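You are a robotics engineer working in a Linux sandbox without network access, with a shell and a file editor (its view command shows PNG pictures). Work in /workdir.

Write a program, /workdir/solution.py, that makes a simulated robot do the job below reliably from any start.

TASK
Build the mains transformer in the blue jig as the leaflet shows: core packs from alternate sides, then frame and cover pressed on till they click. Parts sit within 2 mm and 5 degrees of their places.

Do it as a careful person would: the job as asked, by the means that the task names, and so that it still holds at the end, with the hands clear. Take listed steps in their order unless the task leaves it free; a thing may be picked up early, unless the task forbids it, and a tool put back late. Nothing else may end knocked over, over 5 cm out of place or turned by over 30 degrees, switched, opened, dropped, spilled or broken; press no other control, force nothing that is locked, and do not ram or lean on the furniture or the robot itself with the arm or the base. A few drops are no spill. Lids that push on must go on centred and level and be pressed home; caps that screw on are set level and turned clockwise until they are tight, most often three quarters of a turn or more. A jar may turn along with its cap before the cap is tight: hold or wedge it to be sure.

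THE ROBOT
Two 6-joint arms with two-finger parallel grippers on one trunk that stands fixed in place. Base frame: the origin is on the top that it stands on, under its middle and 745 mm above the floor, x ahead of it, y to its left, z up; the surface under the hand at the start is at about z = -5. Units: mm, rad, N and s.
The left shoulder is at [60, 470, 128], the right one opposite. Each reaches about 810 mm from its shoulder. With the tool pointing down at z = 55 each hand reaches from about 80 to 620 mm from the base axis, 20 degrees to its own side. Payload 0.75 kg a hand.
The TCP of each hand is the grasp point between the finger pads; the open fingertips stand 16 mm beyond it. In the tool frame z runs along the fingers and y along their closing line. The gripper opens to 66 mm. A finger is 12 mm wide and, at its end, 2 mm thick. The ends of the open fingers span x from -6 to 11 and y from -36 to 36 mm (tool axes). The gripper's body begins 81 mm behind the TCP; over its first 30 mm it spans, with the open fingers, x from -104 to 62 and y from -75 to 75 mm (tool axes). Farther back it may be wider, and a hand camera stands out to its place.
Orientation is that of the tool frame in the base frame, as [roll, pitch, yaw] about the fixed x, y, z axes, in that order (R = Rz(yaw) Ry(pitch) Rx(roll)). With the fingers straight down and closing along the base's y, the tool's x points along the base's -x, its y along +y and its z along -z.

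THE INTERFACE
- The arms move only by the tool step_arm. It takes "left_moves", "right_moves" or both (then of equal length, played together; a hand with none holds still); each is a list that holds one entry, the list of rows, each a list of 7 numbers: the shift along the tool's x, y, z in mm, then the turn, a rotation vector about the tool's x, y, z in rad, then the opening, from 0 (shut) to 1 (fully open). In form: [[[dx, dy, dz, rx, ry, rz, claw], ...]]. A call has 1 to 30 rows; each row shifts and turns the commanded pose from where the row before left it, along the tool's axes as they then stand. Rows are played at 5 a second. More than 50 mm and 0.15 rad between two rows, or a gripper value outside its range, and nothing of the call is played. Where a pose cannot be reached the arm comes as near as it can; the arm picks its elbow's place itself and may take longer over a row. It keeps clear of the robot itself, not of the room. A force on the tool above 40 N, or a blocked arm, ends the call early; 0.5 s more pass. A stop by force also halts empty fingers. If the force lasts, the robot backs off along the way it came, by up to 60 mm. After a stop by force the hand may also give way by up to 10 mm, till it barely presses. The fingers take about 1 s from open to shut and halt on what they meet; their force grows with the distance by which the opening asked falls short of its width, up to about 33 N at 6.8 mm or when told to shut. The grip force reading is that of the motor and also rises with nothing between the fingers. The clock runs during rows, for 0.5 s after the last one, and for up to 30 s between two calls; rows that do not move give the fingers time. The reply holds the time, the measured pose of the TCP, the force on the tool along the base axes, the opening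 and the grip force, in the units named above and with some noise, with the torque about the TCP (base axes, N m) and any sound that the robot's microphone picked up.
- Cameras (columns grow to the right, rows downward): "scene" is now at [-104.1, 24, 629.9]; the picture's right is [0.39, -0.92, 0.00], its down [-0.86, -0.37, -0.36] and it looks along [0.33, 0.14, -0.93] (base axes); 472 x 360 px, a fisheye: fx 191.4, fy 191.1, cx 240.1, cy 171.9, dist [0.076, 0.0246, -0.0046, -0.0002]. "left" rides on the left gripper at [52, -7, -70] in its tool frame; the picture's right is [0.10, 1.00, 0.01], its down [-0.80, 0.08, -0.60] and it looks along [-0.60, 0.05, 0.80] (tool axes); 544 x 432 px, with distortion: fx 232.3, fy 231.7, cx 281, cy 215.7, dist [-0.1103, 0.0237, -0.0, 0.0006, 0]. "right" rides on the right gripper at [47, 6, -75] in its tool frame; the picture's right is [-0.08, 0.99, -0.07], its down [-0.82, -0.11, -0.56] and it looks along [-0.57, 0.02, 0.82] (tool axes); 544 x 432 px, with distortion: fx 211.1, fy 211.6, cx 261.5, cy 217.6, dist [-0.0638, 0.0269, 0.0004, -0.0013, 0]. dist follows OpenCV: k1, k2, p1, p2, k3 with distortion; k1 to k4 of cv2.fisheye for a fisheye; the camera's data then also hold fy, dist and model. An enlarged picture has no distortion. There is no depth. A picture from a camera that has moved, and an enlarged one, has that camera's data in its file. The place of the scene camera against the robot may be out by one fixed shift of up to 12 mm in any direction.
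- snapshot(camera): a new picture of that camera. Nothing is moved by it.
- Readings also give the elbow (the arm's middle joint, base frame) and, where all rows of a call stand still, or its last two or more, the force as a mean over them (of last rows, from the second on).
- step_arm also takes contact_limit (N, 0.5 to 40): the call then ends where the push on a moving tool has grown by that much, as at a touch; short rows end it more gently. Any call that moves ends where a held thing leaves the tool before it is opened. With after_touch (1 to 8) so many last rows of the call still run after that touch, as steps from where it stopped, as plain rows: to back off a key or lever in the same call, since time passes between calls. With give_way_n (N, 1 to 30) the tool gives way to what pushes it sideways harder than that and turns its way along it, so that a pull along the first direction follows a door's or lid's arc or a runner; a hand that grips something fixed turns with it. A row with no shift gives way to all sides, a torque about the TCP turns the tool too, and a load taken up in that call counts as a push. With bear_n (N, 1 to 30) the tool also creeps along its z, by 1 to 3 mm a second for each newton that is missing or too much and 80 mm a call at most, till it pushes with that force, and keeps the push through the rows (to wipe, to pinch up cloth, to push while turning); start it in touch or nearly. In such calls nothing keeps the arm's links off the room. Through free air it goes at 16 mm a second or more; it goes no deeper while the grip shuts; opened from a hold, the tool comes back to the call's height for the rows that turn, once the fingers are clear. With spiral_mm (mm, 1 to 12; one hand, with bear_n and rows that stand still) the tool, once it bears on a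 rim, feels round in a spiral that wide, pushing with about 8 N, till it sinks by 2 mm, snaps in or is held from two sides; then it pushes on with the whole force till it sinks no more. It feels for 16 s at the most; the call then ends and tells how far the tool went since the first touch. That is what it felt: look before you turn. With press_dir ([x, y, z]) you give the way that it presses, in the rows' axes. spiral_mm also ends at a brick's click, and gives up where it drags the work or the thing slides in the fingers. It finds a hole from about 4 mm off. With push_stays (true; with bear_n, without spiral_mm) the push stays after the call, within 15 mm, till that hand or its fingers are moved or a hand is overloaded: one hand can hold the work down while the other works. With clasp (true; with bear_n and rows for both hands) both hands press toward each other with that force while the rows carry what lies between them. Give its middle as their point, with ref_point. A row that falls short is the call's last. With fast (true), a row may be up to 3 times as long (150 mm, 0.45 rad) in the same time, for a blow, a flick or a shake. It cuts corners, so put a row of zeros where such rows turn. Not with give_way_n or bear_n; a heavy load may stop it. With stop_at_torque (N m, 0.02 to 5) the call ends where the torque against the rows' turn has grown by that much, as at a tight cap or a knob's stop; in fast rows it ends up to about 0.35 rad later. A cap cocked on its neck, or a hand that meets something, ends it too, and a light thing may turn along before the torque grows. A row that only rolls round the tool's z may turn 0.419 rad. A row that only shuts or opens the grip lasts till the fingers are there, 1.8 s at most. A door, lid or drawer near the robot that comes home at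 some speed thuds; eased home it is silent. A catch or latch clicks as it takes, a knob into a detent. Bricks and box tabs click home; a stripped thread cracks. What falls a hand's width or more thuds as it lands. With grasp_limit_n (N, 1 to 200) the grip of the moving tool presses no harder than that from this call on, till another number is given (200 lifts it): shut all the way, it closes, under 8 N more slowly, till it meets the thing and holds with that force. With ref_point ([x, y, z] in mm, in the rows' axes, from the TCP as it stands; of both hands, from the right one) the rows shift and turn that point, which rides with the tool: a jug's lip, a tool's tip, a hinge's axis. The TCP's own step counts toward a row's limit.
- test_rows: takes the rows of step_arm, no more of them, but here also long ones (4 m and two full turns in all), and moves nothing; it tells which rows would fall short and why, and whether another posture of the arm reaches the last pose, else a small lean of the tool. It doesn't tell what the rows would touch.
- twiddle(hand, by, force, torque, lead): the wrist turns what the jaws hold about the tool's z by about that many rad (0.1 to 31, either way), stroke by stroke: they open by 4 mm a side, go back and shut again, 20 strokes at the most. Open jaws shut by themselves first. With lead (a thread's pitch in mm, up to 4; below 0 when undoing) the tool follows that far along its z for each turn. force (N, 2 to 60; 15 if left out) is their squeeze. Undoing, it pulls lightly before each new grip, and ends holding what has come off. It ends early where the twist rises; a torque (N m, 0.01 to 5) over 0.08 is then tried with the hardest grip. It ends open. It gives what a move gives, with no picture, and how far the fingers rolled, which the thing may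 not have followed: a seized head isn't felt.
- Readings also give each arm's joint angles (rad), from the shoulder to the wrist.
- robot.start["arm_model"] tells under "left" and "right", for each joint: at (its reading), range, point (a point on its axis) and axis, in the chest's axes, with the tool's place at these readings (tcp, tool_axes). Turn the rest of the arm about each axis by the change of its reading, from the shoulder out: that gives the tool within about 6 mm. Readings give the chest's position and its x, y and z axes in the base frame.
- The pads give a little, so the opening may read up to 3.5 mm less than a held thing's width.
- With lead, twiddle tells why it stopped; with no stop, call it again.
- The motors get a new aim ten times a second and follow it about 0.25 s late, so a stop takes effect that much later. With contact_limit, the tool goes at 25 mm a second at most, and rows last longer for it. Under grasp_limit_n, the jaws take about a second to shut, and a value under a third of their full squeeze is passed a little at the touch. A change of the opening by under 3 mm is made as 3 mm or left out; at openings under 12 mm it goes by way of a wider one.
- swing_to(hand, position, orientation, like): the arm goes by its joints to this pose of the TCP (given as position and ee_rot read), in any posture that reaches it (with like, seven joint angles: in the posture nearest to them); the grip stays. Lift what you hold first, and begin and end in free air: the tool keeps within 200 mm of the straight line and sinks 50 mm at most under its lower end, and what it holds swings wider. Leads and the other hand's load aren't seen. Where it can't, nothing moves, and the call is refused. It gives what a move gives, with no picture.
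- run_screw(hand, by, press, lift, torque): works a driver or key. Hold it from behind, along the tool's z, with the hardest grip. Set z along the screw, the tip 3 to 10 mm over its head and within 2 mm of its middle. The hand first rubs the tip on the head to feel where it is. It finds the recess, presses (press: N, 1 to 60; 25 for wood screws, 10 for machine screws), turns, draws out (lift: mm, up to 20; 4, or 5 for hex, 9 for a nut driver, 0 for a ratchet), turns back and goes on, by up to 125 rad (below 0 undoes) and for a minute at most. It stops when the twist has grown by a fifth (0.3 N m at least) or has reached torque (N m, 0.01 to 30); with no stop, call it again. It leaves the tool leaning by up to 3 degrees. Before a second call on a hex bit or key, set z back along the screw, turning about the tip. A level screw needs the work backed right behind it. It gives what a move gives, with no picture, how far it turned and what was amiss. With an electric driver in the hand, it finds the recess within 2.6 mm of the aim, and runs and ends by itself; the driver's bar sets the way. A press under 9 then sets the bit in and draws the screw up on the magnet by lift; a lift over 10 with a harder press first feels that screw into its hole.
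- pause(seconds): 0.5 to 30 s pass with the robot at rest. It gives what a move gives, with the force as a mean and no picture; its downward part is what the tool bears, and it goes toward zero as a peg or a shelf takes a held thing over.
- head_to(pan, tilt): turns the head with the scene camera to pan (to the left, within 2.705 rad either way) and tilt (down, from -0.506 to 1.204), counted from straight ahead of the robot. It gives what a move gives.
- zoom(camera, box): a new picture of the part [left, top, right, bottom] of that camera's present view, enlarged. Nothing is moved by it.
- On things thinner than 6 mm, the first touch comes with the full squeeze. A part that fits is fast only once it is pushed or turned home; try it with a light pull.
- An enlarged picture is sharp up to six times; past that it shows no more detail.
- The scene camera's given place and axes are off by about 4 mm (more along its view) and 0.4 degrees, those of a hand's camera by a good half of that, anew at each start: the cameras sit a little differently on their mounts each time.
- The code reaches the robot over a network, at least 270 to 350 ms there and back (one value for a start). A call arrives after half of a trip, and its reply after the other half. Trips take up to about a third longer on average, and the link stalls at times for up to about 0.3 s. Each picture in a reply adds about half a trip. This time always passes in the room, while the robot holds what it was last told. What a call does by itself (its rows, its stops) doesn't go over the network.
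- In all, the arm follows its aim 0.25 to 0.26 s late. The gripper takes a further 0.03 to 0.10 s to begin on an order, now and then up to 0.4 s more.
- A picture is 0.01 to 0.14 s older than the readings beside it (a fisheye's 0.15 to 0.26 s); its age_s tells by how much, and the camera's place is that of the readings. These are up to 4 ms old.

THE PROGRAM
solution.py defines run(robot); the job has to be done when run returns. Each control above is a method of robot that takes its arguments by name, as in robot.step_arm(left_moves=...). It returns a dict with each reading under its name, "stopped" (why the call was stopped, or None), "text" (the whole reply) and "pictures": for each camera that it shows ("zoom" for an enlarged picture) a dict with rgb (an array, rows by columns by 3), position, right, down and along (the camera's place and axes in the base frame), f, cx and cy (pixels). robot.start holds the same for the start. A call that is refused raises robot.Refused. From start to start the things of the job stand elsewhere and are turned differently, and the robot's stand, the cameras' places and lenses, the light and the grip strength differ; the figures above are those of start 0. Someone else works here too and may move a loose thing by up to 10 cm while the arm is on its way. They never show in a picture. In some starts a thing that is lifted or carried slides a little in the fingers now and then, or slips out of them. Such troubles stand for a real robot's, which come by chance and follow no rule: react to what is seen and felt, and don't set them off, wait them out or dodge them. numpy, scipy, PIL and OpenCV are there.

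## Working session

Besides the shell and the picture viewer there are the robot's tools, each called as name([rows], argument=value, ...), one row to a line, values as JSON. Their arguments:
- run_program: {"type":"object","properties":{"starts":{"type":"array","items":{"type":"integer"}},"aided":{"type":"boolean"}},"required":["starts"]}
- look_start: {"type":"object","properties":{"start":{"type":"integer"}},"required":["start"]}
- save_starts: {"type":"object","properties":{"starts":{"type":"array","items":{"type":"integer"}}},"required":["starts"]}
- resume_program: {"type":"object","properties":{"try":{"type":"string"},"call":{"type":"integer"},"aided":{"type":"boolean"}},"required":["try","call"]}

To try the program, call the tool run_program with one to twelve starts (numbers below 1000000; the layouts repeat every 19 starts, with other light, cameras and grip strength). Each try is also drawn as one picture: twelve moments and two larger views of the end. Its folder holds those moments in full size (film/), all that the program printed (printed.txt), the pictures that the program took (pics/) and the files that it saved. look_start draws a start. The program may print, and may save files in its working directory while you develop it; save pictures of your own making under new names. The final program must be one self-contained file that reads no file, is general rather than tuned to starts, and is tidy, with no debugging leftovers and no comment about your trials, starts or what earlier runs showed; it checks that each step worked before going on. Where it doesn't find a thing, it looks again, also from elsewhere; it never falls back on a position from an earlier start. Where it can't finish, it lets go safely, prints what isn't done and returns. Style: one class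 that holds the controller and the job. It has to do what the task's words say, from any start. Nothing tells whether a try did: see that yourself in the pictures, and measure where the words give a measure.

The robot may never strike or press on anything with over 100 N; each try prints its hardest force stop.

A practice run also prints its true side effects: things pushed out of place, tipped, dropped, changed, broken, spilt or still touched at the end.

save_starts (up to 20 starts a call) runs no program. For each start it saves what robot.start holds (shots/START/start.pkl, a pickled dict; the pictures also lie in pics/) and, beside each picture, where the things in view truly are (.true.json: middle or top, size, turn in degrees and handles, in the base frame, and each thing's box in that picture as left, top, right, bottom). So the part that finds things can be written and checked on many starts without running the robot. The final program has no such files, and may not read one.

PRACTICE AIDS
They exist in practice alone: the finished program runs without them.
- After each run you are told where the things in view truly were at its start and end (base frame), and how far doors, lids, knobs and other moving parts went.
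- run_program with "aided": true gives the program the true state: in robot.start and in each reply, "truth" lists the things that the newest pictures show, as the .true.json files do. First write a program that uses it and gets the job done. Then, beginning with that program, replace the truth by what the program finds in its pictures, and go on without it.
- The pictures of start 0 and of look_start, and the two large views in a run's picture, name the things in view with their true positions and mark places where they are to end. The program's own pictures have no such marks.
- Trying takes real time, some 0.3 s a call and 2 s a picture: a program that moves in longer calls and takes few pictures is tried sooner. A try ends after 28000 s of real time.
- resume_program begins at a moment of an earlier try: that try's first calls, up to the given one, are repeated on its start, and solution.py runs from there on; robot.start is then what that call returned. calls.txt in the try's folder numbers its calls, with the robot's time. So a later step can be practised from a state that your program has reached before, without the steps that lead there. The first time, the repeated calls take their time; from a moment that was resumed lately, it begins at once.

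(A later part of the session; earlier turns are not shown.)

```bash
cd /workdir && cat src/c_vision.py src/d_arm.py src/e_search.py
```

```text
# ------------------------------------------------------------------ vision

BINS = 12


def project(picture, points):
    """Pixels of points given in the camera's own frame, with its distortion."""
    x, y, z = np.moveaxis(np.asarray(points, float), -1, 0)
    k = picture.get("dist")
    if picture.get("model") == "fisheye":
        radius = np.hypot(x, y) + 1e-9
        angle = np.arctan2(radius, z)
        gain = angle * np.polyval([*k[::-1], 1], angle ** 2) / radius
    else:
        gain = 1 / np.maximum(z, 1.0)
        if k is not None:
            square = np.minimum((x * x + y * y) * gain ** 2, 4)
            gain = gain * (1 + k[0] * square + k[1] * square ** 2)
    return np.stack([picture["f"] * gain * x + picture["cx"],
                     picture.get("fy", picture["f"]) * gain * y + picture["cy"]], -1)


def camera_pose(picture):
    u, _, v = np.linalg.svd(np.array([picture[k] for k in ("right", "down", "along")]).T)
    return frame(u @ v, picture["position"])


def make_view(picture, pose):
    """A picture without distortion, and the pose of its camera."""
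    tone = np.log(picture["rgb"].astype(np.float32) + 25)
    grey = tone.mean(2, keepdims=True)
    return View(picture, pose, picture["f"], np.array(tone.shape[1::-1]),
                cv2.GaussianBlur(grey + 1.6 * (tone - grey), (0, 0), 0.8), {})


def pixels(view, points):
    return project(view.picture, apply(inv(view.pose), points))


def depth(view, points):
    return (points - view.pose[:3, 3]) @ view.pose[:3, 2]


def density(view, body):
    """Pixels to a mm at the body."""
    return view.f / max(depth(view, middle(body)), 40)


def inside(view, uv, border=3):
    return ((uv > border) & (uv < view.size - 1 - border)).all(-1)


def colours(view, points):
    uv = pixels(view, points)
    uv = np.round(uv[inside(view, uv, 0)]).astype(int)
    return view.picture["rgb"][uv[:, 1], uv[:, 0]].astype(float)


def across(view, points, tangents):
    """Pixels, unit normals in the picture, and pixels to a mm along each edge."""
    uv = pixels(view, points)
    along = pixels(view, points + 0.1 * tangents) - uv
    length = norms(along) + 1e-9
    return uv, along[:, ::-1] * [-1, 1] / length[:, None], 10 * length


def outline(view, body, others=(), clip=True, apart=0.0):
    """Points and tangents of the body's edges that the camera can see past the others.

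    Creases that run within apart (pixels) of a contour are left out.
    """
    eye = view.pose[:3, 3]
    points, tangents, keep = edges(body, eye)
    sight = (points - eye) / norms(points - eye)[:, None]
    keep &= (depth(view, points) > 15) & (inside(view, pixels(view, points)) | (not clip))
    keep &= np.abs((sight * tangents).sum(1)) < 0.97
    for other, grow in [(body, -0.05)] + [(b, b.shape.halo) for b in others]:
        keep[keep] = ~hides(other, eye, points[keep], grow)
    points, tangents, sight = points[keep], tangents[keep], sight[keep]
    if not (apart and len(points)):
        return points, tangents
    crease = hides(body, eye, points + 0.8 * sight, -0.02)
    uv, normals, stretch = across(view, points, tangents)
    to = uv[~crease] - uv[crease][:, None]
    normal = normals[crease][:, None]
    beside = ((np.abs((normals[~crease] * normal).sum(2)) > 0.95)
              & (np.abs((to * normal).sum(2)) < apart)
              & (np.abs((to[..., ::-1] * normal) @ [1, -1]) < 1.5 * stretch[crease, None] + 1))
    crease[crease] = beside.any(1)
    return points[~crease], tangents[~crease]


def crossings(view, uv, normals, stretch, reach):
    """Offsets (pixels) and strengths (0 to 1) of the picture's edges along each normal."""
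    steps = np.arange(-reach - 2, reach + 3, dtype=np.float32)
    along = normals[:, ::-1] * [1, -1] * np.clip(0.45 * stretch, 0.8, 3.5)[:, None]
    profile = 0
    for tap in range(-2, 3):
        grid = (uv + tap * along)[:, None] + steps[:, None] * normals[:, None]
        profile = profile + cv2.remap(view.tone, grid.astype(np.float32), None,
                                      cv2.INTER_LINEAR, borderMode=cv2.BORDER_REPLICATE)
    slope = norms(profile[:, 2:] - profile[:, :-2]) / 10
    base = cv2.morphologyEx(slope, cv2.MORPH_OPEN, np.ones((1, 9), np.uint8))[:, 1:-1]
    before, here, after = slope[:, :-2], slope[:, 1:-1], slope[:, 2:]
    peak = (here > before) & (here >= after)
    rise = (here - 0.7 * base) ** 2
    offsets = peak * 0.5 * (after - before) / (np.abs(2 * here - before - after) + 1e-9)
    return steps[2:-2] + offsets, peak * rise / (rise + 0.012 ** 2)


def edge_maps(view, shrink):
    """For each direction, how strongly an edge of it passes each coarse pixel."""
    if shrink not in view.maps:
        tone = cv2.GaussianBlur(view.tone, (0, 0), 1.0 if shrink > 2 else 0.6)
        gx, gy = cv2.Sobel(tone, cv2.CV_32F, 1, 0) / 8, cv2.Sobel(tone, cv2.CV_32F, 0, 1) / 8
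        xx, yy, xy = (gx * gx).sum(2), (gy * gy).sum(2), (gx * gy).sum(2)
        slope, angle = np.sqrt(xx + yy), 0.5 * np.arctan2(2 * xy, xx - yy)
        rows, cols = np.indices(slope.shape, np.float32)
        near, far = [[cv2.remap(slope, cols + d * np.cos(angle), rows + d * np.sin(angle),
                                cv2.INTER_LINEAR, borderMode=cv2.BORDER_REPLICATE)
                      for d in both(step)] for step in (1.6, 4.0)]
        rise = np.maximum(slope - np.minimum(*far), 0) ** 2
        strength = (slope >= np.maximum(*near)) * rise / (rise + 0.008 ** 2)
        width, height = view.size // shrink
        maps = []
        for way in np.arange(BINS, dtype=np.float32) * np.float32(np.pi / BINS):
            thin = strength * np.exp(9 * (np.cos(2 * (angle - way)) - 1))
            thick = cv2.dilate(thin, np.ones((shrink | 1, shrink | 1), np.uint8))
            small = cv2.resize(thick[:height * shrink, :width * shrink], (width, height),
                               interpolation=cv2.INTER_AREA)
            maps.append(cv2.GaussianBlur(small, (0, 0), 0.7))
        view.maps[shrink] = np.array(maps)
    return view.maps[shrink]


def sweep(view, guesses, others, reach, keep=3, cell=1.0, apart=3.0, least=0.0):
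    """Slides each guess across the picture by up to reach (mm); gives the best bodies."""
    fine = density(view, guesses[0])
    shrink = int(np.clip(round(fine * cell), 1, 8))
    span = int(np.ceil(reach * fine / shrink))
    maps = np.pad(edge_maps(view, shrink), ((0, 0), (2 * span, 2 * span), (2 * span, 2 * span)))
    found = []
    for body in guesses:
        points, tangents = outline(view, body, others, clip=False)
        if len(points) < 8:
            continue
        pick = slice(None, None, max(1, len(points) // 120))
        uv, normals, _ = across(view, points[pick], tangents[pick])
        ways = np.round(np.arctan2(normals[:, 1], normals[:, 0]) * BINS / np.pi).astype(int) % BINS
        total = np.zeros((2 * span + 1, 2 * span + 1), np.float32)
        for (col, row), way in zip(np.floor((uv + 0.5) / shrink).astype(int) + span, ways):
            if 0 <= col < maps.shape[2] - 2 * span and 0 <= row < maps.shape[1] - 2 * span:
                total += maps[way, row:row + 2 * span + 1, col:col + 2 * span + 1]
        stride = view.pose[:3, :2] * shrink * depth(view, points).mean() / view.f
        for _ in range(2):
            row, col = np.unravel_index(total.argmax(), total.shape)
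            found.append((total[row, col] / len(uv),
                          moved(body, frame(at=stride @ [col - span, row - span]))))
            total[max(row - 2, 0):row + 3, max(col - 2, 0):col + 3] = 0
    best = []
    for score, body in sorted(found, key=lambda item: -item[0]):
        if len(best) == keep or score < least:
            break
        if all(np.abs(corners(body) - corners(b)).max() > apart for b in best):
            best.append(body)
    return best


def spread(place, height, tilt, yaw, scale=1e-5):
    """The covariance of a pose (three shifts, three turns) and of its scale."""
    return np.diag(np.square([place, place, height, tilt, tilt, yaw, scale]))


def fit(view, body, others, doubt, prior=None, reach=2.0):
    """Fits a body to the edges in a view; doubt is the covariance of the prior pose."""
    prior = body if prior is None else placed(body, prior)
    stiffness = np.linalg.inv(doubt)
    for wide, narrow in ((reach, reach / 2), (reach / 2, reach / 5), (reach / 5, 0)):
        points, tangents = outline(view, body, others, apart=2.5 + 1.5 * wide * density(view, body))
        if len(points) < 8:
            return Fit(body, 0.0, stiffness)
        uv, normals, stretch = across(view, points, tangents)
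        local = apply(inv(view.pose), points)
        fine = view.f / local[:, 2]
        slant = -(normals * local[:, :2]).sum(1) / local[:, 2]
        pull = (np.c_[normals, slant] * fine[:, None]) @ view.pose[:3, :3].T
        lever = points - body.pose[:3, 3]
        rates = np.c_[pull, np.cross(lever, pull), (lever * pull).sum(1)]
        offsets, strengths = crossings(view, uv, normals, stretch,
                                       int(np.clip(2.2 * wide * np.median(fine), 6, 60)))
        share = np.clip(stretch / fine, 0.2, 1)
        strayed = np.r_[gap(prior.pose, body.pose), np.log(body.scale / prior.scale)]
        step = np.zeros(7)
        for blur in np.linspace(wide, narrow, 8):
            sigma = np.hypot(0.7, (0.6 * blur + 0.12) * fine)
            miss = offsets - (rates @ step)[:, None]
            likely = strengths * np.exp(-0.5 * (miss / sigma[:, None]) ** 2)
            mass = likely.sum(1)
            weight = share * mass / (mass + 0.25) / sigma ** 2
            information = (rates.T * weight) @ rates
            drive = rates.T @ (weight * (likely * miss).sum(1) / (mass + 1e-9))
            step += np.linalg.solve(information + stiffness, drive - stiffness @ (strayed + step))
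        body = Body(body.shape, nudged(body.pose, step), body.scale * np.exp(step[6]))
    return Fit(body, np.average(likely.max(1), weights=share), information)
# --------------------------------------------------------------- kinematics

UPPER_ARM, FOREARM, HAND = np.array([59.55, 0, 300.0]), 300.0, 199.8
JOINT_LOW = np.array([-3.0, -1.78, 0.42, -3.0, 0.05, -3.0])
JOINT_HIGH = np.array([3.0, 1.2, 3.06, 3.0, 2.16, 3.0])
PARKED = np.array([0, -0.3, 1.6, 0, 1.84, 0])
STIFFNESS = np.array([60, 140, 170, 50, 80, 15]) * 1e3
SCATTER = np.array([1.7, 2.7, 3.5, 1.5, 2.5, 2.5]) * 1e-3
BREAKAWAY = np.array([1.5, 1, 1, 3.5, 2.5, 4]) * 1e-3
DOWN = turn(y=np.pi)

# Spheres (link, x, y, z, radius) that cover the arm; link 6 is the tool.
SPHERES = np.array(
    [(1, 0, 0, z, 48) for z in (100, 160, 220, 280)]
    + [(2, 0, 0, z, 45) for z in (0, 60, 120, 180, 240, 300)]
    + [(6, -88, 0, -118, 29), (6, -55, 0, -125, 20), (6, 52, 0, -78, 17), (6, 30, 0, -92, 17)]
    + [(6, -5, 0, z, 38) for z in (-120, -160)]
    + [(6, 0, y, -95, 22) for y in (-53, -28, 0, 28, 53)]
    + [(6, x, y, -65, 14) for x in both(11) for y in both(46)])


def links(shoulder, q):
    """Poses of the six links, each at its joint, and of the tool."""
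    steps = (flat(*shoulder, q[0]), turn(y=q[1]), frame(at=UPPER_ARM) @ turn(y=q[2]),
             turn(z=q[3]), shift(z=FOREARM) @ turn(y=q[4]), turn(z=q[5]), shift(z=HAND))
    return np.array(list(itertools.accumulate(steps, np.matmul)))


def forward(shoulder, q):
    return links(shoulder, q)[-1]


def jacobian(shoulder, q, point=None):
    """How a point that rides with the tool shifts and turns with each joint."""
    poses = links(shoulder, q)
    axes = poses[range(6), :3, (2, 1, 1, 2, 1, 2)]
    point = poses[6, :3, 3] if point is None else point
    return np.c_[np.cross(axes, point - poses[:6, :3, 3]), axes].T


def inverse(shoulder, tool):
    """Joint angles with the elbow up; the arm is stretched where it is too short."""
    x, y, z = tool[:3, 3] - HAND * tool[:3, 2] - shoulder
    upper, far = norm(UPPER_ARM), norm((x, y, z))
    cosine = np.clip((far ** 2 - upper ** 2 - FOREARM ** 2) / (2 * upper * FOREARM), -1, 1)
    bend, kink = np.arccos(cosine), np.arctan2(UPPER_ARM[0], UPPER_ARM[2])
    lift = np.arctan2(FOREARM * np.sin(bend), upper + FOREARM * cosine)
    q = [np.arctan2(y, x), np.arctan2(np.hypot(x, y), z) - lift - kink, bend + kink]
    w = (turn(z=q[0]) @ turn(y=q[1] + q[2]))[:3, :3].T @ tool[:3, :3]
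    return np.array(q + [np.arctan2(w[1, 2], w[0, 2]), np.arccos(np.clip(w[2, 2], -1, 1)),
                         np.arctan2(w[2, 1], -w[2, 0])])


def droop(q):
    """How far the arm's own weight pulls the joints off their command."""
    fore = FOREARM * np.sin(q[1] + q[2])
    whole = fore + UPPER_ARM @ (np.cos(q[1]), 0, np.sin(q[1]))
    return np.array([0, 0.062 * whole - 9, 0.024 * fore, 0, 0, 0]) * 1e-3


def drag(q):
    """How far friction holds the moving joints behind their command."""
    return np.array([5.5, 4.2, 4, 1.5, 2, 5]) * 1e-3 + 0.45 * droop(q)


def tips_at(spot, pitch):
    """The tool pose that has the fingers' ends on a spot, closing along its y."""
    return spot @ shift(z=3.5 * abs(np.sin(pitch))) @ DOWN @ turn(y=pitch) @ frame(at=-TIP)


def leeway(path, opening):
    """How far the fingers keep from the zone about the arm's foot that the robot guards."""
    backs = finger_backs(opening)
    return clearance(GUARDED, [apply(forward((0, 0, 0), q), backs) for q in path]).min()


def within_range(q, margin=0.0):
    return bool(((q > JOINT_LOW + margin) & (q < JOINT_HIGH - margin)).all())
# ------------------------------------------------------------------ search

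UPRIGHT, LYING, LEANING = range(3)
FACES = [frame(), turn(x=np.pi / 2), turn(y=np.pi / 2), turn(x=np.pi),
         turn(x=-np.pi / 2), turn(y=-np.pi / 2)]


def table_plan(picture, xs, ys, height):
    """The points of a level grid, and the logarithm of the picture's colour at each."""
    grid = block(xs, ys, [height])
    uv = project(picture, apply(inv(camera_pose(picture)), grid)).reshape(len(xs), -1, 2)
    rgb = cv2.remap(picture["rgb"], uv.astype(np.float32), None, cv2.INTER_LINEAR)
    return grid, np.log(rgb + 12.0)


def blue_slabs(picture, white, height, count=4):
    """Poses of the blue patches that come nearest to the jig in size."""
    line = np.arange(-700, 700, 5.0)
    grid, tone = table_plan(picture, line, line, height)
    red, green, blue = np.moveaxis(tone - white, 2, 0)
    blue = np.clip(np.minimum(blue - red, 2.5 * (blue - green)) * 6 - 0.9, 0, 1).astype(np.float32)
    blue[hides(POLE, picture["position"], grid).reshape(blue.shape)] = 0
    around, yaws = block(*[np.arange(-26, 27) * 5] * 2, [0]), np.arange(0, 180, 4) * DEG
    scores = []
    for yaw in yaws:
        out = (np.abs(apply(turn(z=-yaw), around)[:, :2]) - JIG.high[:2]).max(1).reshape(53, 53)
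        inner, outer = out < 0, (out > 0) & (out < 25)
        scores.append(cv2.filter2D(blue, -1, inner / inner.sum() - outer / outer.sum()).ravel())
    best, which, slabs = np.max(scores, 0), np.argmax(scores, 0), []
    for _ in range(count):
        k = best.argmax()
        slabs.append(flat(*grid[k], yaws[which[k]]))
        best[norms(grid - grid[k]) < 100] = -1
    return slabs


def match_leaflet(picture, table, towards):
    """How well the leaflet's print matches where it does best, facing a point, and its body."""
    spots = block(np.linspace(-208, 208, 27), np.linspace(6, 308, 21), [0])
    ink = np.zeros(len(spots))
    for x0, x1, y0, y1, dark in ((20, 175, 10, 80, 1), (78, 118, 22, 68, 0.4),
                                 (-178, -50, 15, 52, 1), (-210, -120, 217, 248, 1),
                                 (-212, 105, 286, 308, 0.4), (-105, 205, 200, 223, 0.4),
                                 (-208, 100, 103, 128, 0.4), (-135, -100, 52, 85, 0.6)):
        ink[((spots > (x0, y0, -1)) & (spots < (x1, y1, 1))).all(1)] = dark
    spots, back = apply(BOARD, spots), inv(camera_pose(picture)) @ shift(z=table)
    grey = -np.sqrt(picture["rgb"][..., :2].mean(2, dtype=np.float32))

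    def match(places, yaw, scale, blurred, pick):
        local = (apply(back @ turn(z=yaw), spots[pick] * scale)
                 + (places @ back[:3, :2].T)[:, None])
        seen = cv2.remap(blurred, project(picture, local).astype(np.float32), None,
                         cv2.INTER_LINEAR)
        seen, want = seen - seen.mean(1, keepdims=True), ink[pick] - ink[pick].mean()
        scores = seen @ want / (norm(want) * np.sqrt((seen ** 2 + 0.5).sum(1)))
        return scores.max(), *places[scores.argmax()], yaw, scale

    places = block(np.arange(-500, 700, 20), np.arange(-700, 700, 20), [0])[:, :2]
    facing = np.asarray(towards[:2]) - places
    coarse, fine = (cv2.GaussianBlur(grey, (0, 0), blur) for blur in (2.5, 1.2))
    found = []
    for yaw in np.arange(0, 360, 6) * DEG:
        faces = facing @ (np.sin(yaw), -np.cos(yaw)) > 0.3 * norms(facing)
        found.append(match(places[faces], yaw, 1.0, coarse, slice(None, None, 4)))
    found = sorted(found)[-6:]
    for step in (6, 4, 2):
        near = block(*[np.arange(-3, 4) * step] * 2, [0])[:, :2]
        found = [max(match(near + (x, y), yaw + k * step * DEG / 3, scale + m * step / 150,
                           fine, slice(None)) for k in range(-2, 3) for m in (-1, 0, 1))
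                 for _, x, y, yaw, scale in found]
    score, x, y, yaw, scale = max(found)
    return score, Body(LEAFLET, flat(x, y, table, yaw), scale)


def hues(rgb, white):
    """For each hue that the parts have, which of the colours are of it."""
    tone = np.log(rgb + 12) - white
    warm, red = tone[:, 0] - tone[:, 2], tone[:, 0] - tone[:, 1]
    return {"wood": warm > 0.3,
            "yellow": (warm > 0.3) & (red < 0.4 * warm),
            "orange": (warm > 0.5) & (red > 0.3 * warm),
            "grey": (np.abs(warm) < 0.3) & (np.abs(red) < 0.2) & (tone.mean(1) > -1.7)}


def hue_share(view, body, others, white):
    """The share of the body's visible patches that have its colour."""
    points = apply(body.pose, body.shape.patches * body.scale)
    for other in (body, *others):
        points = points[~hides(other, view.pose[:3, 3], points, -0.3)]
    rgb = colours(view, points)
    if len(rgb) < 2:
        return 0.7
    light = np.log(rgb + 12).mean(1)
    even = (np.abs(light - np.median(light)) < 0.2) | (body.shape.hue != "grey")
    return np.mean(hues(rgb, white)[body.shape.hue] & even)


def on_rest(view, pack, white):
    """Whether the wood of a rest shows right beside a pack."""
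    xs, ys, _ = np.linspace(pack.shape.low - 6, pack.shape.high + 6, 16).T
    return hues(colours(view, apply(pack.pose, block(xs, ys, [0]))), white)["wood"].sum() > 5


def likeness(view, body, others):
    """How much the picture shows this body's edges, of every direction."""
    points, tangents = outline(view, body, others, apart=2.5)
    if len(points) < 25:
        return 0.0
    offsets, strengths = crossings(view, *across(view, points, tangents), 6)
    width = np.hypot(0.9, 0.3 * density(view, body))
    hits = (strengths * np.exp(-0.5 * (offsets / width) ** 2)).max(1)
    along = np.abs(tangents @ body.pose[:3, :3]) > 0.9
    level = [hits[along[:, k]].mean() for k in range(3)
             if abs(body.pose[2, k]) < 0.7 and along[:, k].sum() > 3]
    return (hits.mean() + min(level, default=0)) / 2


def grounded(view, body, height):
    """The body, slid along the line of sight until its lowest point is at this height."""
    sight = middle(body) - view.pose[:3, 3]
    return moved(body, frame(at=sight * (height - corners(body)[:, 2].min()) / sight[2]))


def search(view, guesses, reach, others, white, rocking=False):
    """Looks for a body in one of these poses, shifted by up to reach; gives (likeness, body).

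    A rocking body may lean otherwise than guessed, and lie higher or lower.
    """
    height = corners(guesses[0])[:, 2].min()
    rocks = block(*[(-0.12, 0, 0.12) if rocking else [0]] * 2, np.arange(-2, 3) * 2.5 * DEG)
    doubt = spread(10, 8 if rocking else 2, 0.1 if rocking else 0.005, 0.1,
                   0.03 if is_rest(guesses[0].shape) else 1e-5)
    rivals = 7 if rocking or guesses[0].shape is I_PACK else 3
    for rough in sweep(view, guesses, (), reach, rivals, 1.7, 8, 0.18):
        nearby = [grounded(view, rocked(rough, rock), height + more)
                  for rock in rocks for more in ((-3, 5, 13) if rocking else [0])]
        for guess in sweep(view, nearby, others, 5, 1, 0.8):
            seen = fit(view, guess, others, doubt, reach=max(1.5, 2 / density(view, guess))).body
            shown = len(outline(view, seen, others)[0]) / (
                len(outline(view, seen, clip=False)[0]) + 1)
            colour = 0.3 + 0.7 * hue_share(view, seen, others, white)
            yield (likeness(view, seen, others) * colour * min(1, 0.3 + shown),
                   seen if rocking else grounded(view, levelled(seen), height))


def table_colour(rgb):
    """The logarithm of the table's colour in a picture that shows much of it."""
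    rgb = rgb[::4, ::4].reshape(-1, 3).astype(float)
    order = np.argsort(rgb.min(1))
    return np.log(np.median(rgb[order[len(order) * 6 // 10:len(order) * 9 // 10]], 0) + 12)


def attitudes(shape, disorder):
    """The ways in which a shape may be turned.

    By rising disorder: upright, level on any face that looks different, leaning on something.
    """
    faces = FACES[:4 if disorder > UPRIGHT and not (is_pack(shape) or is_rest(shape)) else 1]
    tilts = [frame()]
    if disorder == LEANING and shape is I_PACK:
        tilts += [turn(x=angle) for angle in (0.25, 0.5, 0.75, 1.0)]
    elif disorder == LEANING:
        tilts += [turn(angle * np.cos(way), angle * np.sin(way))
                  for angle in (0.3, 0.55, 0.8)[:3 if shape is E_PACK else 2]
                  for way in np.arange(0, 360, 45) * DEG]
    poses = [tilt @ face for tilt in tilts for face in faces]
    return [turn(z=yaw * DEG) @ pose for pose in poses for yaw in np.arange(
        0, 180 if shape is not E_PACK and abs(pose[2, 2]) > 0.99 else 360, 7.5)]
```

```bash
cd /workdir && cat src/f_motion.py
```

```text
# -------------------------------------------------------------- controller

# What the filter estimates.  For each arm: six joint offsets, four terms of sag, a fixed and
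# a wandering error of the tool.  Then the things' scale, the jig and the part in view.
ARM_DOUBT = np.r_[[0.03] * 6, [0.006] * 4, [0.8] * 3, [0.005] * 3, [0.35] * 3, [0.002] * 3]
SCALE_SLOT, JIG_SLOTS, PART_SLOTS = 44, np.arange(45, 51), np.arange(51, 57)
FULL_OPENING = 66.0

# The leaflet's steps: each part and its place on the jig, whose x runs from left to right.
STEPS = [Body(COIL, shift(z=-POCKET)),
         *[Body(shape, turn(z=np.pi * (k + side)) @ shift(x, 0, k * LAYER))
           for k in range(4) for shape, side, x in ((E_PACK, 0, -4.5), (I_PACK, 1, -18))],
         Body(FRAME, frame()), Body(COVER, shift(z=41.5))]

# From where each part goes home, and how far from there it arrives, in its own frame.
ENTRY = {"coil": (0, 0, POCKET + 3), "E pack": (-30, 0, 2.5), "I pack": (-4.5, 0, 2.5),
         "frame": (0, 0, 35), "cover": (0, 0, 10)}
ARRIVAL = {"coil": (0, 0, 14), "E pack": (-10, 0, 14), "I pack": (-10, 0, 14),
           "frame": (0, 0, 30), "cover": (0, 0, 16)}

# How the fingers take each upright part: (yaw, cost) of the hand, and (x, z, cost) of their tips.
GRIPS = {"coil": ([(90, 0), (-90, 0), (0, 0.5), (180, 0.5)], [(0, 41, 0)]),
         "E pack": ([(0, 0), (180, 2)], [(-1.5, 2, 0), (-10, 2, 0.5), (7, 2, 0.5)]),
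         "I pack": ([(0, 0), (180, 2)], [(-2.5, 2, 0)]),
         "frame": ([(90, 0), (-90, 0)], [(0, 26, 0)]),
         "cover": ([(0, 0), (180, 0), (90, 0), (-90, 0)], [(0, 5, 0)])}
WIDTHS = {"coil": (26.2, 33.4), "E pack": (36, 54), "I pack": (9, 54), "frame": (52.6, 54),
          "cover": (29.3, 33.3)}
OFF_CENTRE = {"coil": (5, 11), "E pack": (11, 22.5), "I pack": (0, 18), "frame": (0, 18),
              "cover": (8, 9)}
WEIGHTS = {"coil": 0.6, "E pack": 0.9, "I pack": 0.3, "frame": 0.5, "cover": 0.1}
PITCHES = (0, -0.2, 0.2, -0.38, 0.38)
CLICKING = ("frame", "cover")
HOVER, MOST_LEAN = 60, 1.05
TOLERANCE = (2, 2, 2, 5 * DEG, 5 * DEG, 5 * DEG)
TURN_SLACK = (0.015, 0.015, 0.012)


class TransformerBuilder:
    """Moves the arms, keeps track of the things, and does the leaflet's steps."""

    def __init__(self, robot):
        self.robot, self.reading = robot, dict(robot.start)
        self.arms = []
        for k, hand in enumerate(HANDS):
            self.arm = SimpleNamespace(
                hand=hand, claw=1.0, errors=np.zeros(22), slots=np.arange(22) + 22 * k,
                shoulder=np.add(robot.start["arm_model"][hand]["point"][1],
                                robot.start["chest position"]),
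                lens=robot.start["pictures"][hand], mount_fix=frame(), calibrated=False,
                bias=np.zeros(6), refused=[], adrift=True)
            self.arm.command = self.arm.looked_from = self.read()
            self.arm.mount = inv(self.read()) @ camera_pose(self.arm.lens)
            self.arms.append(self.arm)
        self.doubt = np.diag(np.r_[ARM_DOUBT, ARM_DOUBT, 0.015, [10, 10, 7, 0, 0, 0.02] * 2] ** 2)
        self.fixtures = [POLE] + [Body(STAND, frame(at=arm.shoulder)) for arm in self.arms]
        self.jig, self.scale = None, 1.0
        self.scene = self.scene_jig = self.view = None
        self.scene_fix, self.first_seen = frame(), {}
        self.loose, self.free_spots, self.phantoms, self.scouted = [], [], [], []
        self.built, self.checked = [], 0
        self.held = self.grip = self.way_out = self.lost = None
        self.chances = 0
        self.clicked = self.jammed = self.troubled = False

    # ---- where the tool is

    def read(self):
        """The tool's pose by the motors."""
        angles = self.reading[self.arm.hand + "_ee_rot"]
        return frame(Rotation.from_euler("xyz", angles).as_matrix(),
                     self.reading[self.arm.hand + "_position"])

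    def opening(self):
        return self.reading[self.arm.hand + "_opening"]

    def joints(self):
        return inverse(self.arm.shoulder, self.read())

    def sag(self, q):
        """The joints' errors for each of the ten terms that model them."""
        return np.c_[np.eye(6), np.diag(jacobian(self.arm.shoulder, q)[2] / 300)[:, 1:5]]

    def true_links(self, q):
        errors = self.arm.errors
        poses = links(self.arm.shoulder, q + self.sag(q) @ errors[:10])
        poses[6] = poses[6] @ nudged(frame(), errors[10:16] + errors[16:])
        return poses

    def tool(self):
        """The tool's true pose, as far as the cameras have shown it."""
        return self.true_links(self.joints())[6]

    def joints_for(self, tool):
        """What the joints read when the tool truly is at this pose."""
        errors = self.arm.errors
        q = inverse(self.arm.shoulder, tool @ inv(nudged(frame(), errors[10:16] + errors[16:])))
        return q - self.sag(q - errors[:6]) @ errors[:10]

    # ---- moving

    def note(self, reply):
        self.reading.update(reply)
        heard = reply["text"].partition("heard:")[2].partition("\n")[0]
        self.clicked |= "snap" in heard or "click" in heard
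        return reply

    def rows(self, path):
        """The rows that lead the command through these joint angles, and where it ends."""
        pose, rows = self.arm.command, []
        for q in path:
            goal = forward(self.arm.shoulder, q)
            way = gap(pose, goal)
            for left in range(int(max(norm(way[:3]) / 45, norm(way[3:]) / 0.14)) + 1, 0, -1):
                step = inv(pose) @ between(pose, goal, 1 / left)
                step = np.r_[step[:3, 3].round(1), (rotvec(step) / DEG).round(2) * DEG]
                rows.append([*step.tolist(), self.arm.claw])
                pose = pose @ nudged(frame(), step)
        return rows, pose

    def send(self, rows, **options):
        """Plays rows.  A stop or a row that falls short is a mishap."""
        for first in range(0, len(rows), 30):
            moves = {self.arm.hand + "_moves": [rows[first:first + 30]]}
            reply = self.note(self.robot.step_arm(**moves, **options))
            short = "out of reach" in reply["text"]
            if short:
                self.arm.refused.append(inverse(self.arm.shoulder, self.arm.command))
            if short or reply["stopped"]:
                self.arm.command, self.arm.adrift = self.read(), True
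                raise RuntimeError(reply["stopped"] or "a pose was out of reach")

    def play(self, path, force=(0, 0, 0)):
        """Leads the joints along a path while the fingertips push with a force (N)."""
        q = path[-1]
        rates = jacobian(self.arm.shoulder, q, apply(forward(self.arm.shoulder, q), TIP))[:3]
        weight = WEIGHTS[self.held.shape.name] * self.scale ** 3 if self.held else 0
        lean = self.arm.bias + np.add(force, (0, 0, weight)) @ rates / STIFFNESS
        rows, self.arm.command = self.rows([q + lean - droop(q) for q in path])
        self.send(rows)

    def reset_command(self):
        """Rows shift the commanded pose, which is only known for sure after a swing."""
        hand = self.arm.hand
        self.note(self.robot.swing_to(
            hand=hand, position=self.reading[hand + "_position"],
            orientation=self.reading[hand + "_ee_rot"], like=self.reading[hand + "_joint angles"]))
        self.arm.command, self.arm.bias, self.arm.adrift = self.read(), np.zeros(6), False

    def steady(self):
        """Lets the arm come to rest, so that the readings hold for the next picture."""
        self.note(self.robot.pause(seconds=0.5))

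    def set_claw(self, opening):
        self.arm.claw = float(np.clip(opening / FULL_OPENING, 0, 1))
        self.send([[0.0] * 6 + [self.arm.claw]] * 2)

    def glide(self, goal, pace=3.0, force=(0, 0, 0)):
        """Moves the tool straight; each joint's command leads by what its friction takes."""
        start = self.tool()
        way = gap(start, goal)
        count = int(max(norm(way[:3]), 150 * norm(way[3:])) / pace) + 3
        shares = 1 - np.linspace(1, 0, count + 1) ** 1.4
        path = np.array([self.joints_for(between(start, goal, share)) for share in shares])
        pull = np.clip(np.diff(path, axis=0) / np.diff(shares)[:, None] / 0.002, -1, 1)
        first = path[0] + 0.7 * drag(path[0]) * pull[0]
        self.play([first, *(path[1:] + drag(path[-1]) * pull)], force)
        DBG.move(self, 'glide', path[-1], path[0], force)  # dbg

    def business_end(self):
        """The point that has to be placed, in the tool's frame."""
        return self.held.pose[:3, 3] if self.held else TIP

    def miss(self, goal):
        """The shift and the turn that would bring the business end to where the goal has it."""
        end = frame(at=self.business_end())
        return gap(self.tool() @ end, goal @ end)

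    def trim(self, goal, aside, height, force=None):
        """Mends a small miss with the few joints that serve best; the others stay stuck.

        A dying shake takes those joints through their friction.  With a force, the
        tool bears on something; without, what is left of the miss tunes the commands.
        """
        q, slack = self.joints(), np.array([aside, aside, height, *TURN_SLACK])
        rates = jacobian(self.arm.shoulder, q, apply(self.read(), self.business_end()))
        rates, miss = rates / slack[:, None], self.miss(goal) / slack

        def step_of(free):
            return np.linalg.lstsq(rates * free, miss, rcond=None)[0]

        def expected(free):
            return norm(np.c_[rates @ step_of(free) - miss, 0.4 * rates * SCATTER * free])

        choices = np.array(list(itertools.product((0, 1), repeat=6)))[1:]
        free = min(choices if force is None else choices[choices[:, 1] == 1], key=expected)
        target, shake = q + step_of(free), (drag(q) + BREAKAWAY) * free
        self.play([target + shake * (1.3 - 0.13 * k) * (-1) ** k for k in range(8)] + [target],
                  (0, 0, 0) if force is None else force)
        DBG.move(self, 'trim', target, q, force)  # dbg
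        if force is None:
            self.arm.bias += 0.3 * free * np.clip(target - self.joints(), -0.01, 0.01)

    def settle(self, goal, aside, height, force=None, tries=8):
        """Trims until the business end is within a slack (mm) of where the goal has it."""
        if norm(self.miss(goal)[:3]) > 4 and force is None:
            self.glide(goal)
        for _ in range(tries):
            miss = np.abs(self.miss(goal))
            if norm(miss[:2]) < aside and (miss[2:] < (height, *TURN_SLACK)).all():
                break
            self.trim(goal, aside, height, force)
        DBG.say('settle', _, self.miss(goal) * DBG.U, force)  # dbg

    def rise(self, by):
        self.glide(shift(z=by) @ self.tool(), 5.0)

    # ---- finding a way

    def table(self):
        return self.jig.pose[2, 3] - DECK * self.scale if self.jig else 0.0

    def assembly(self):
        return [Body(b.shape, self.jig.pose @ b.pose, self.scale) for b in self.built]

    def things(self):
        return [self.jig, *self.assembly(), *self.loose] if self.jig else []

    def room(self, path, working=False):
        """The room that the arm has at each of these joint angles.

        The fingertips of a working hand don't count.  The robot keeps its arm off the
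        pole by the readings, so these count there, too.
        """
        ends = finger_backs(58, (15, 28, 42, 56)) if working else finger_backs(self.opening())
        if self.held and not working:
            box = np.linspace(self.held.shape.low, self.held.shape.high, 4) * self.scale
            ends = np.r_[ends, apply(self.held.pose, block(*box.T))]
        spheres = np.r_[SPHERES, np.c_[np.full(len(ends), 6), ends, np.zeros(len(ends))]]
        poses = np.array([(self.true_links(q), links(self.arm.shoulder, q)) for q in path])
        on = poses[:, :, spheres[:, 0].astype(int)].swapaxes(0, 1)
        true, read = np.einsum("kpsij,sj->kpsi", on[..., :3, :3], spheres[:, 1:4]) + on[..., :3, 3]
        least = np.minimum(true[..., 2] - self.table(), clearance(POLE, read))
        for body in self.fixtures:
            own = (spheres[:, 0] == 1) * (body.shape is STAND)
            least = np.minimum(least, clearance(body, true) + 1000 * own)
        for body in self.things():
            least = np.minimum(least, clearance(body, true) + 1000 * working * (spheres[:, 4] == 0))
        return (least - spheres[:, 4]).min(1)

    def room_at(self, tool):
        """The room that the arm has for work at a tool pose; none if it can't be there."""
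        q = self.joints_for(tool)
        if within_range(q, 0.1) and all(np.abs(q - bad).max() > 0.05 for bad in self.arm.refused):
            return self.room([q], working=True)[0]
        return 0.0

    def route(self, goal):
        """Joint angles at the corners of a free way to the goal, as low and short as may be."""
        start = self.joints()
        ends, rooms = [self.true_links(q)[6] for q in (start, goal)], self.room([start, goal])
        spare = min(4, leeway([start, goal], self.opening())) - 1

        def via(pose, height, radius):
            out = pose[:2, 3] - self.arm.shoulder[:2]
            place = self.arm.shoulder[:2] + out * np.clip(norm(out), 170, radius) / norm(out)
            return self.joints_for(frame(pose[:3, :3], (*place, max(height, pose[2, 3]))))

        def free(path):
            places = np.array([self.true_links(q)[6, :3, 3] for q in path])
            needed = [min(room, 0.7 * room) - 1.5 + 0.08 * norms(places - end[:3, 3])
                      for room, end in zip(rooms, ends)]
            return ((self.room(path) > np.minimum(np.minimum(*needed), 15)).all()
                    and leeway(path, self.opening()) > spare)

        low, top = sorted(pose[2, 3] for pose in ends)
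        detours = itertools.product((low, top, top + 30, top + 70, top + 130, 330, 380),
                                    (900, 480, 400, 320, 240, 170))
        for height, radius in sorted(detours, key=lambda d: d[0] - 0.3 * min(d[1], 550)):
            for lift in (height, min(height, top + 30), low):
                way = [start, via(ends[0], lift, 900), via(ends[0], height, radius),
                       via(ends[1], height, radius), via(ends[1], lift, 900), goal]
                if (all(within_range(q) or norm(q - start) < 1e-3 for q in way)
                        and free(self.along(way, 15))):
                    return way
        self.arm.refused.append(goal)
        raise RuntimeError("there is no free way for the arm")

    def along(self, way, stride):
        """Joint angles along a way, about a stride (mm) apart."""
        path = []
        for a, b in zip(way, way[1:]):
            speed = np.max([np.abs(jacobian(self.arm.shoulder, q) @ (b - a)) for q in (a, b)], 0)
            count = int(np.ceil(max(norm(speed[:3]), 200 * norm(speed[3:])) / stride - 0.02))
            path += [a + (b - a) * (k + 1) / count for k in range(count)]
        return path or [way[-1]]

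    def travel(self, goal):
        """Goes through free air to a tool pose, or to joint angles."""
        goal = self.joints_for(goal) if goal.ndim == 2 else goal
        self.play(self.along(self.route(goal), 20 if self.held else 27) + [goal])

    def use(self, arm):
        """Makes this arm the working one; the other gets out of its way."""
        if arm is not self.arm:
            self.park()
            self.arm = arm

    def park(self):
        if np.abs(self.joints() - PARKED).max() > 0.1:
            self.travel(PARKED)
```

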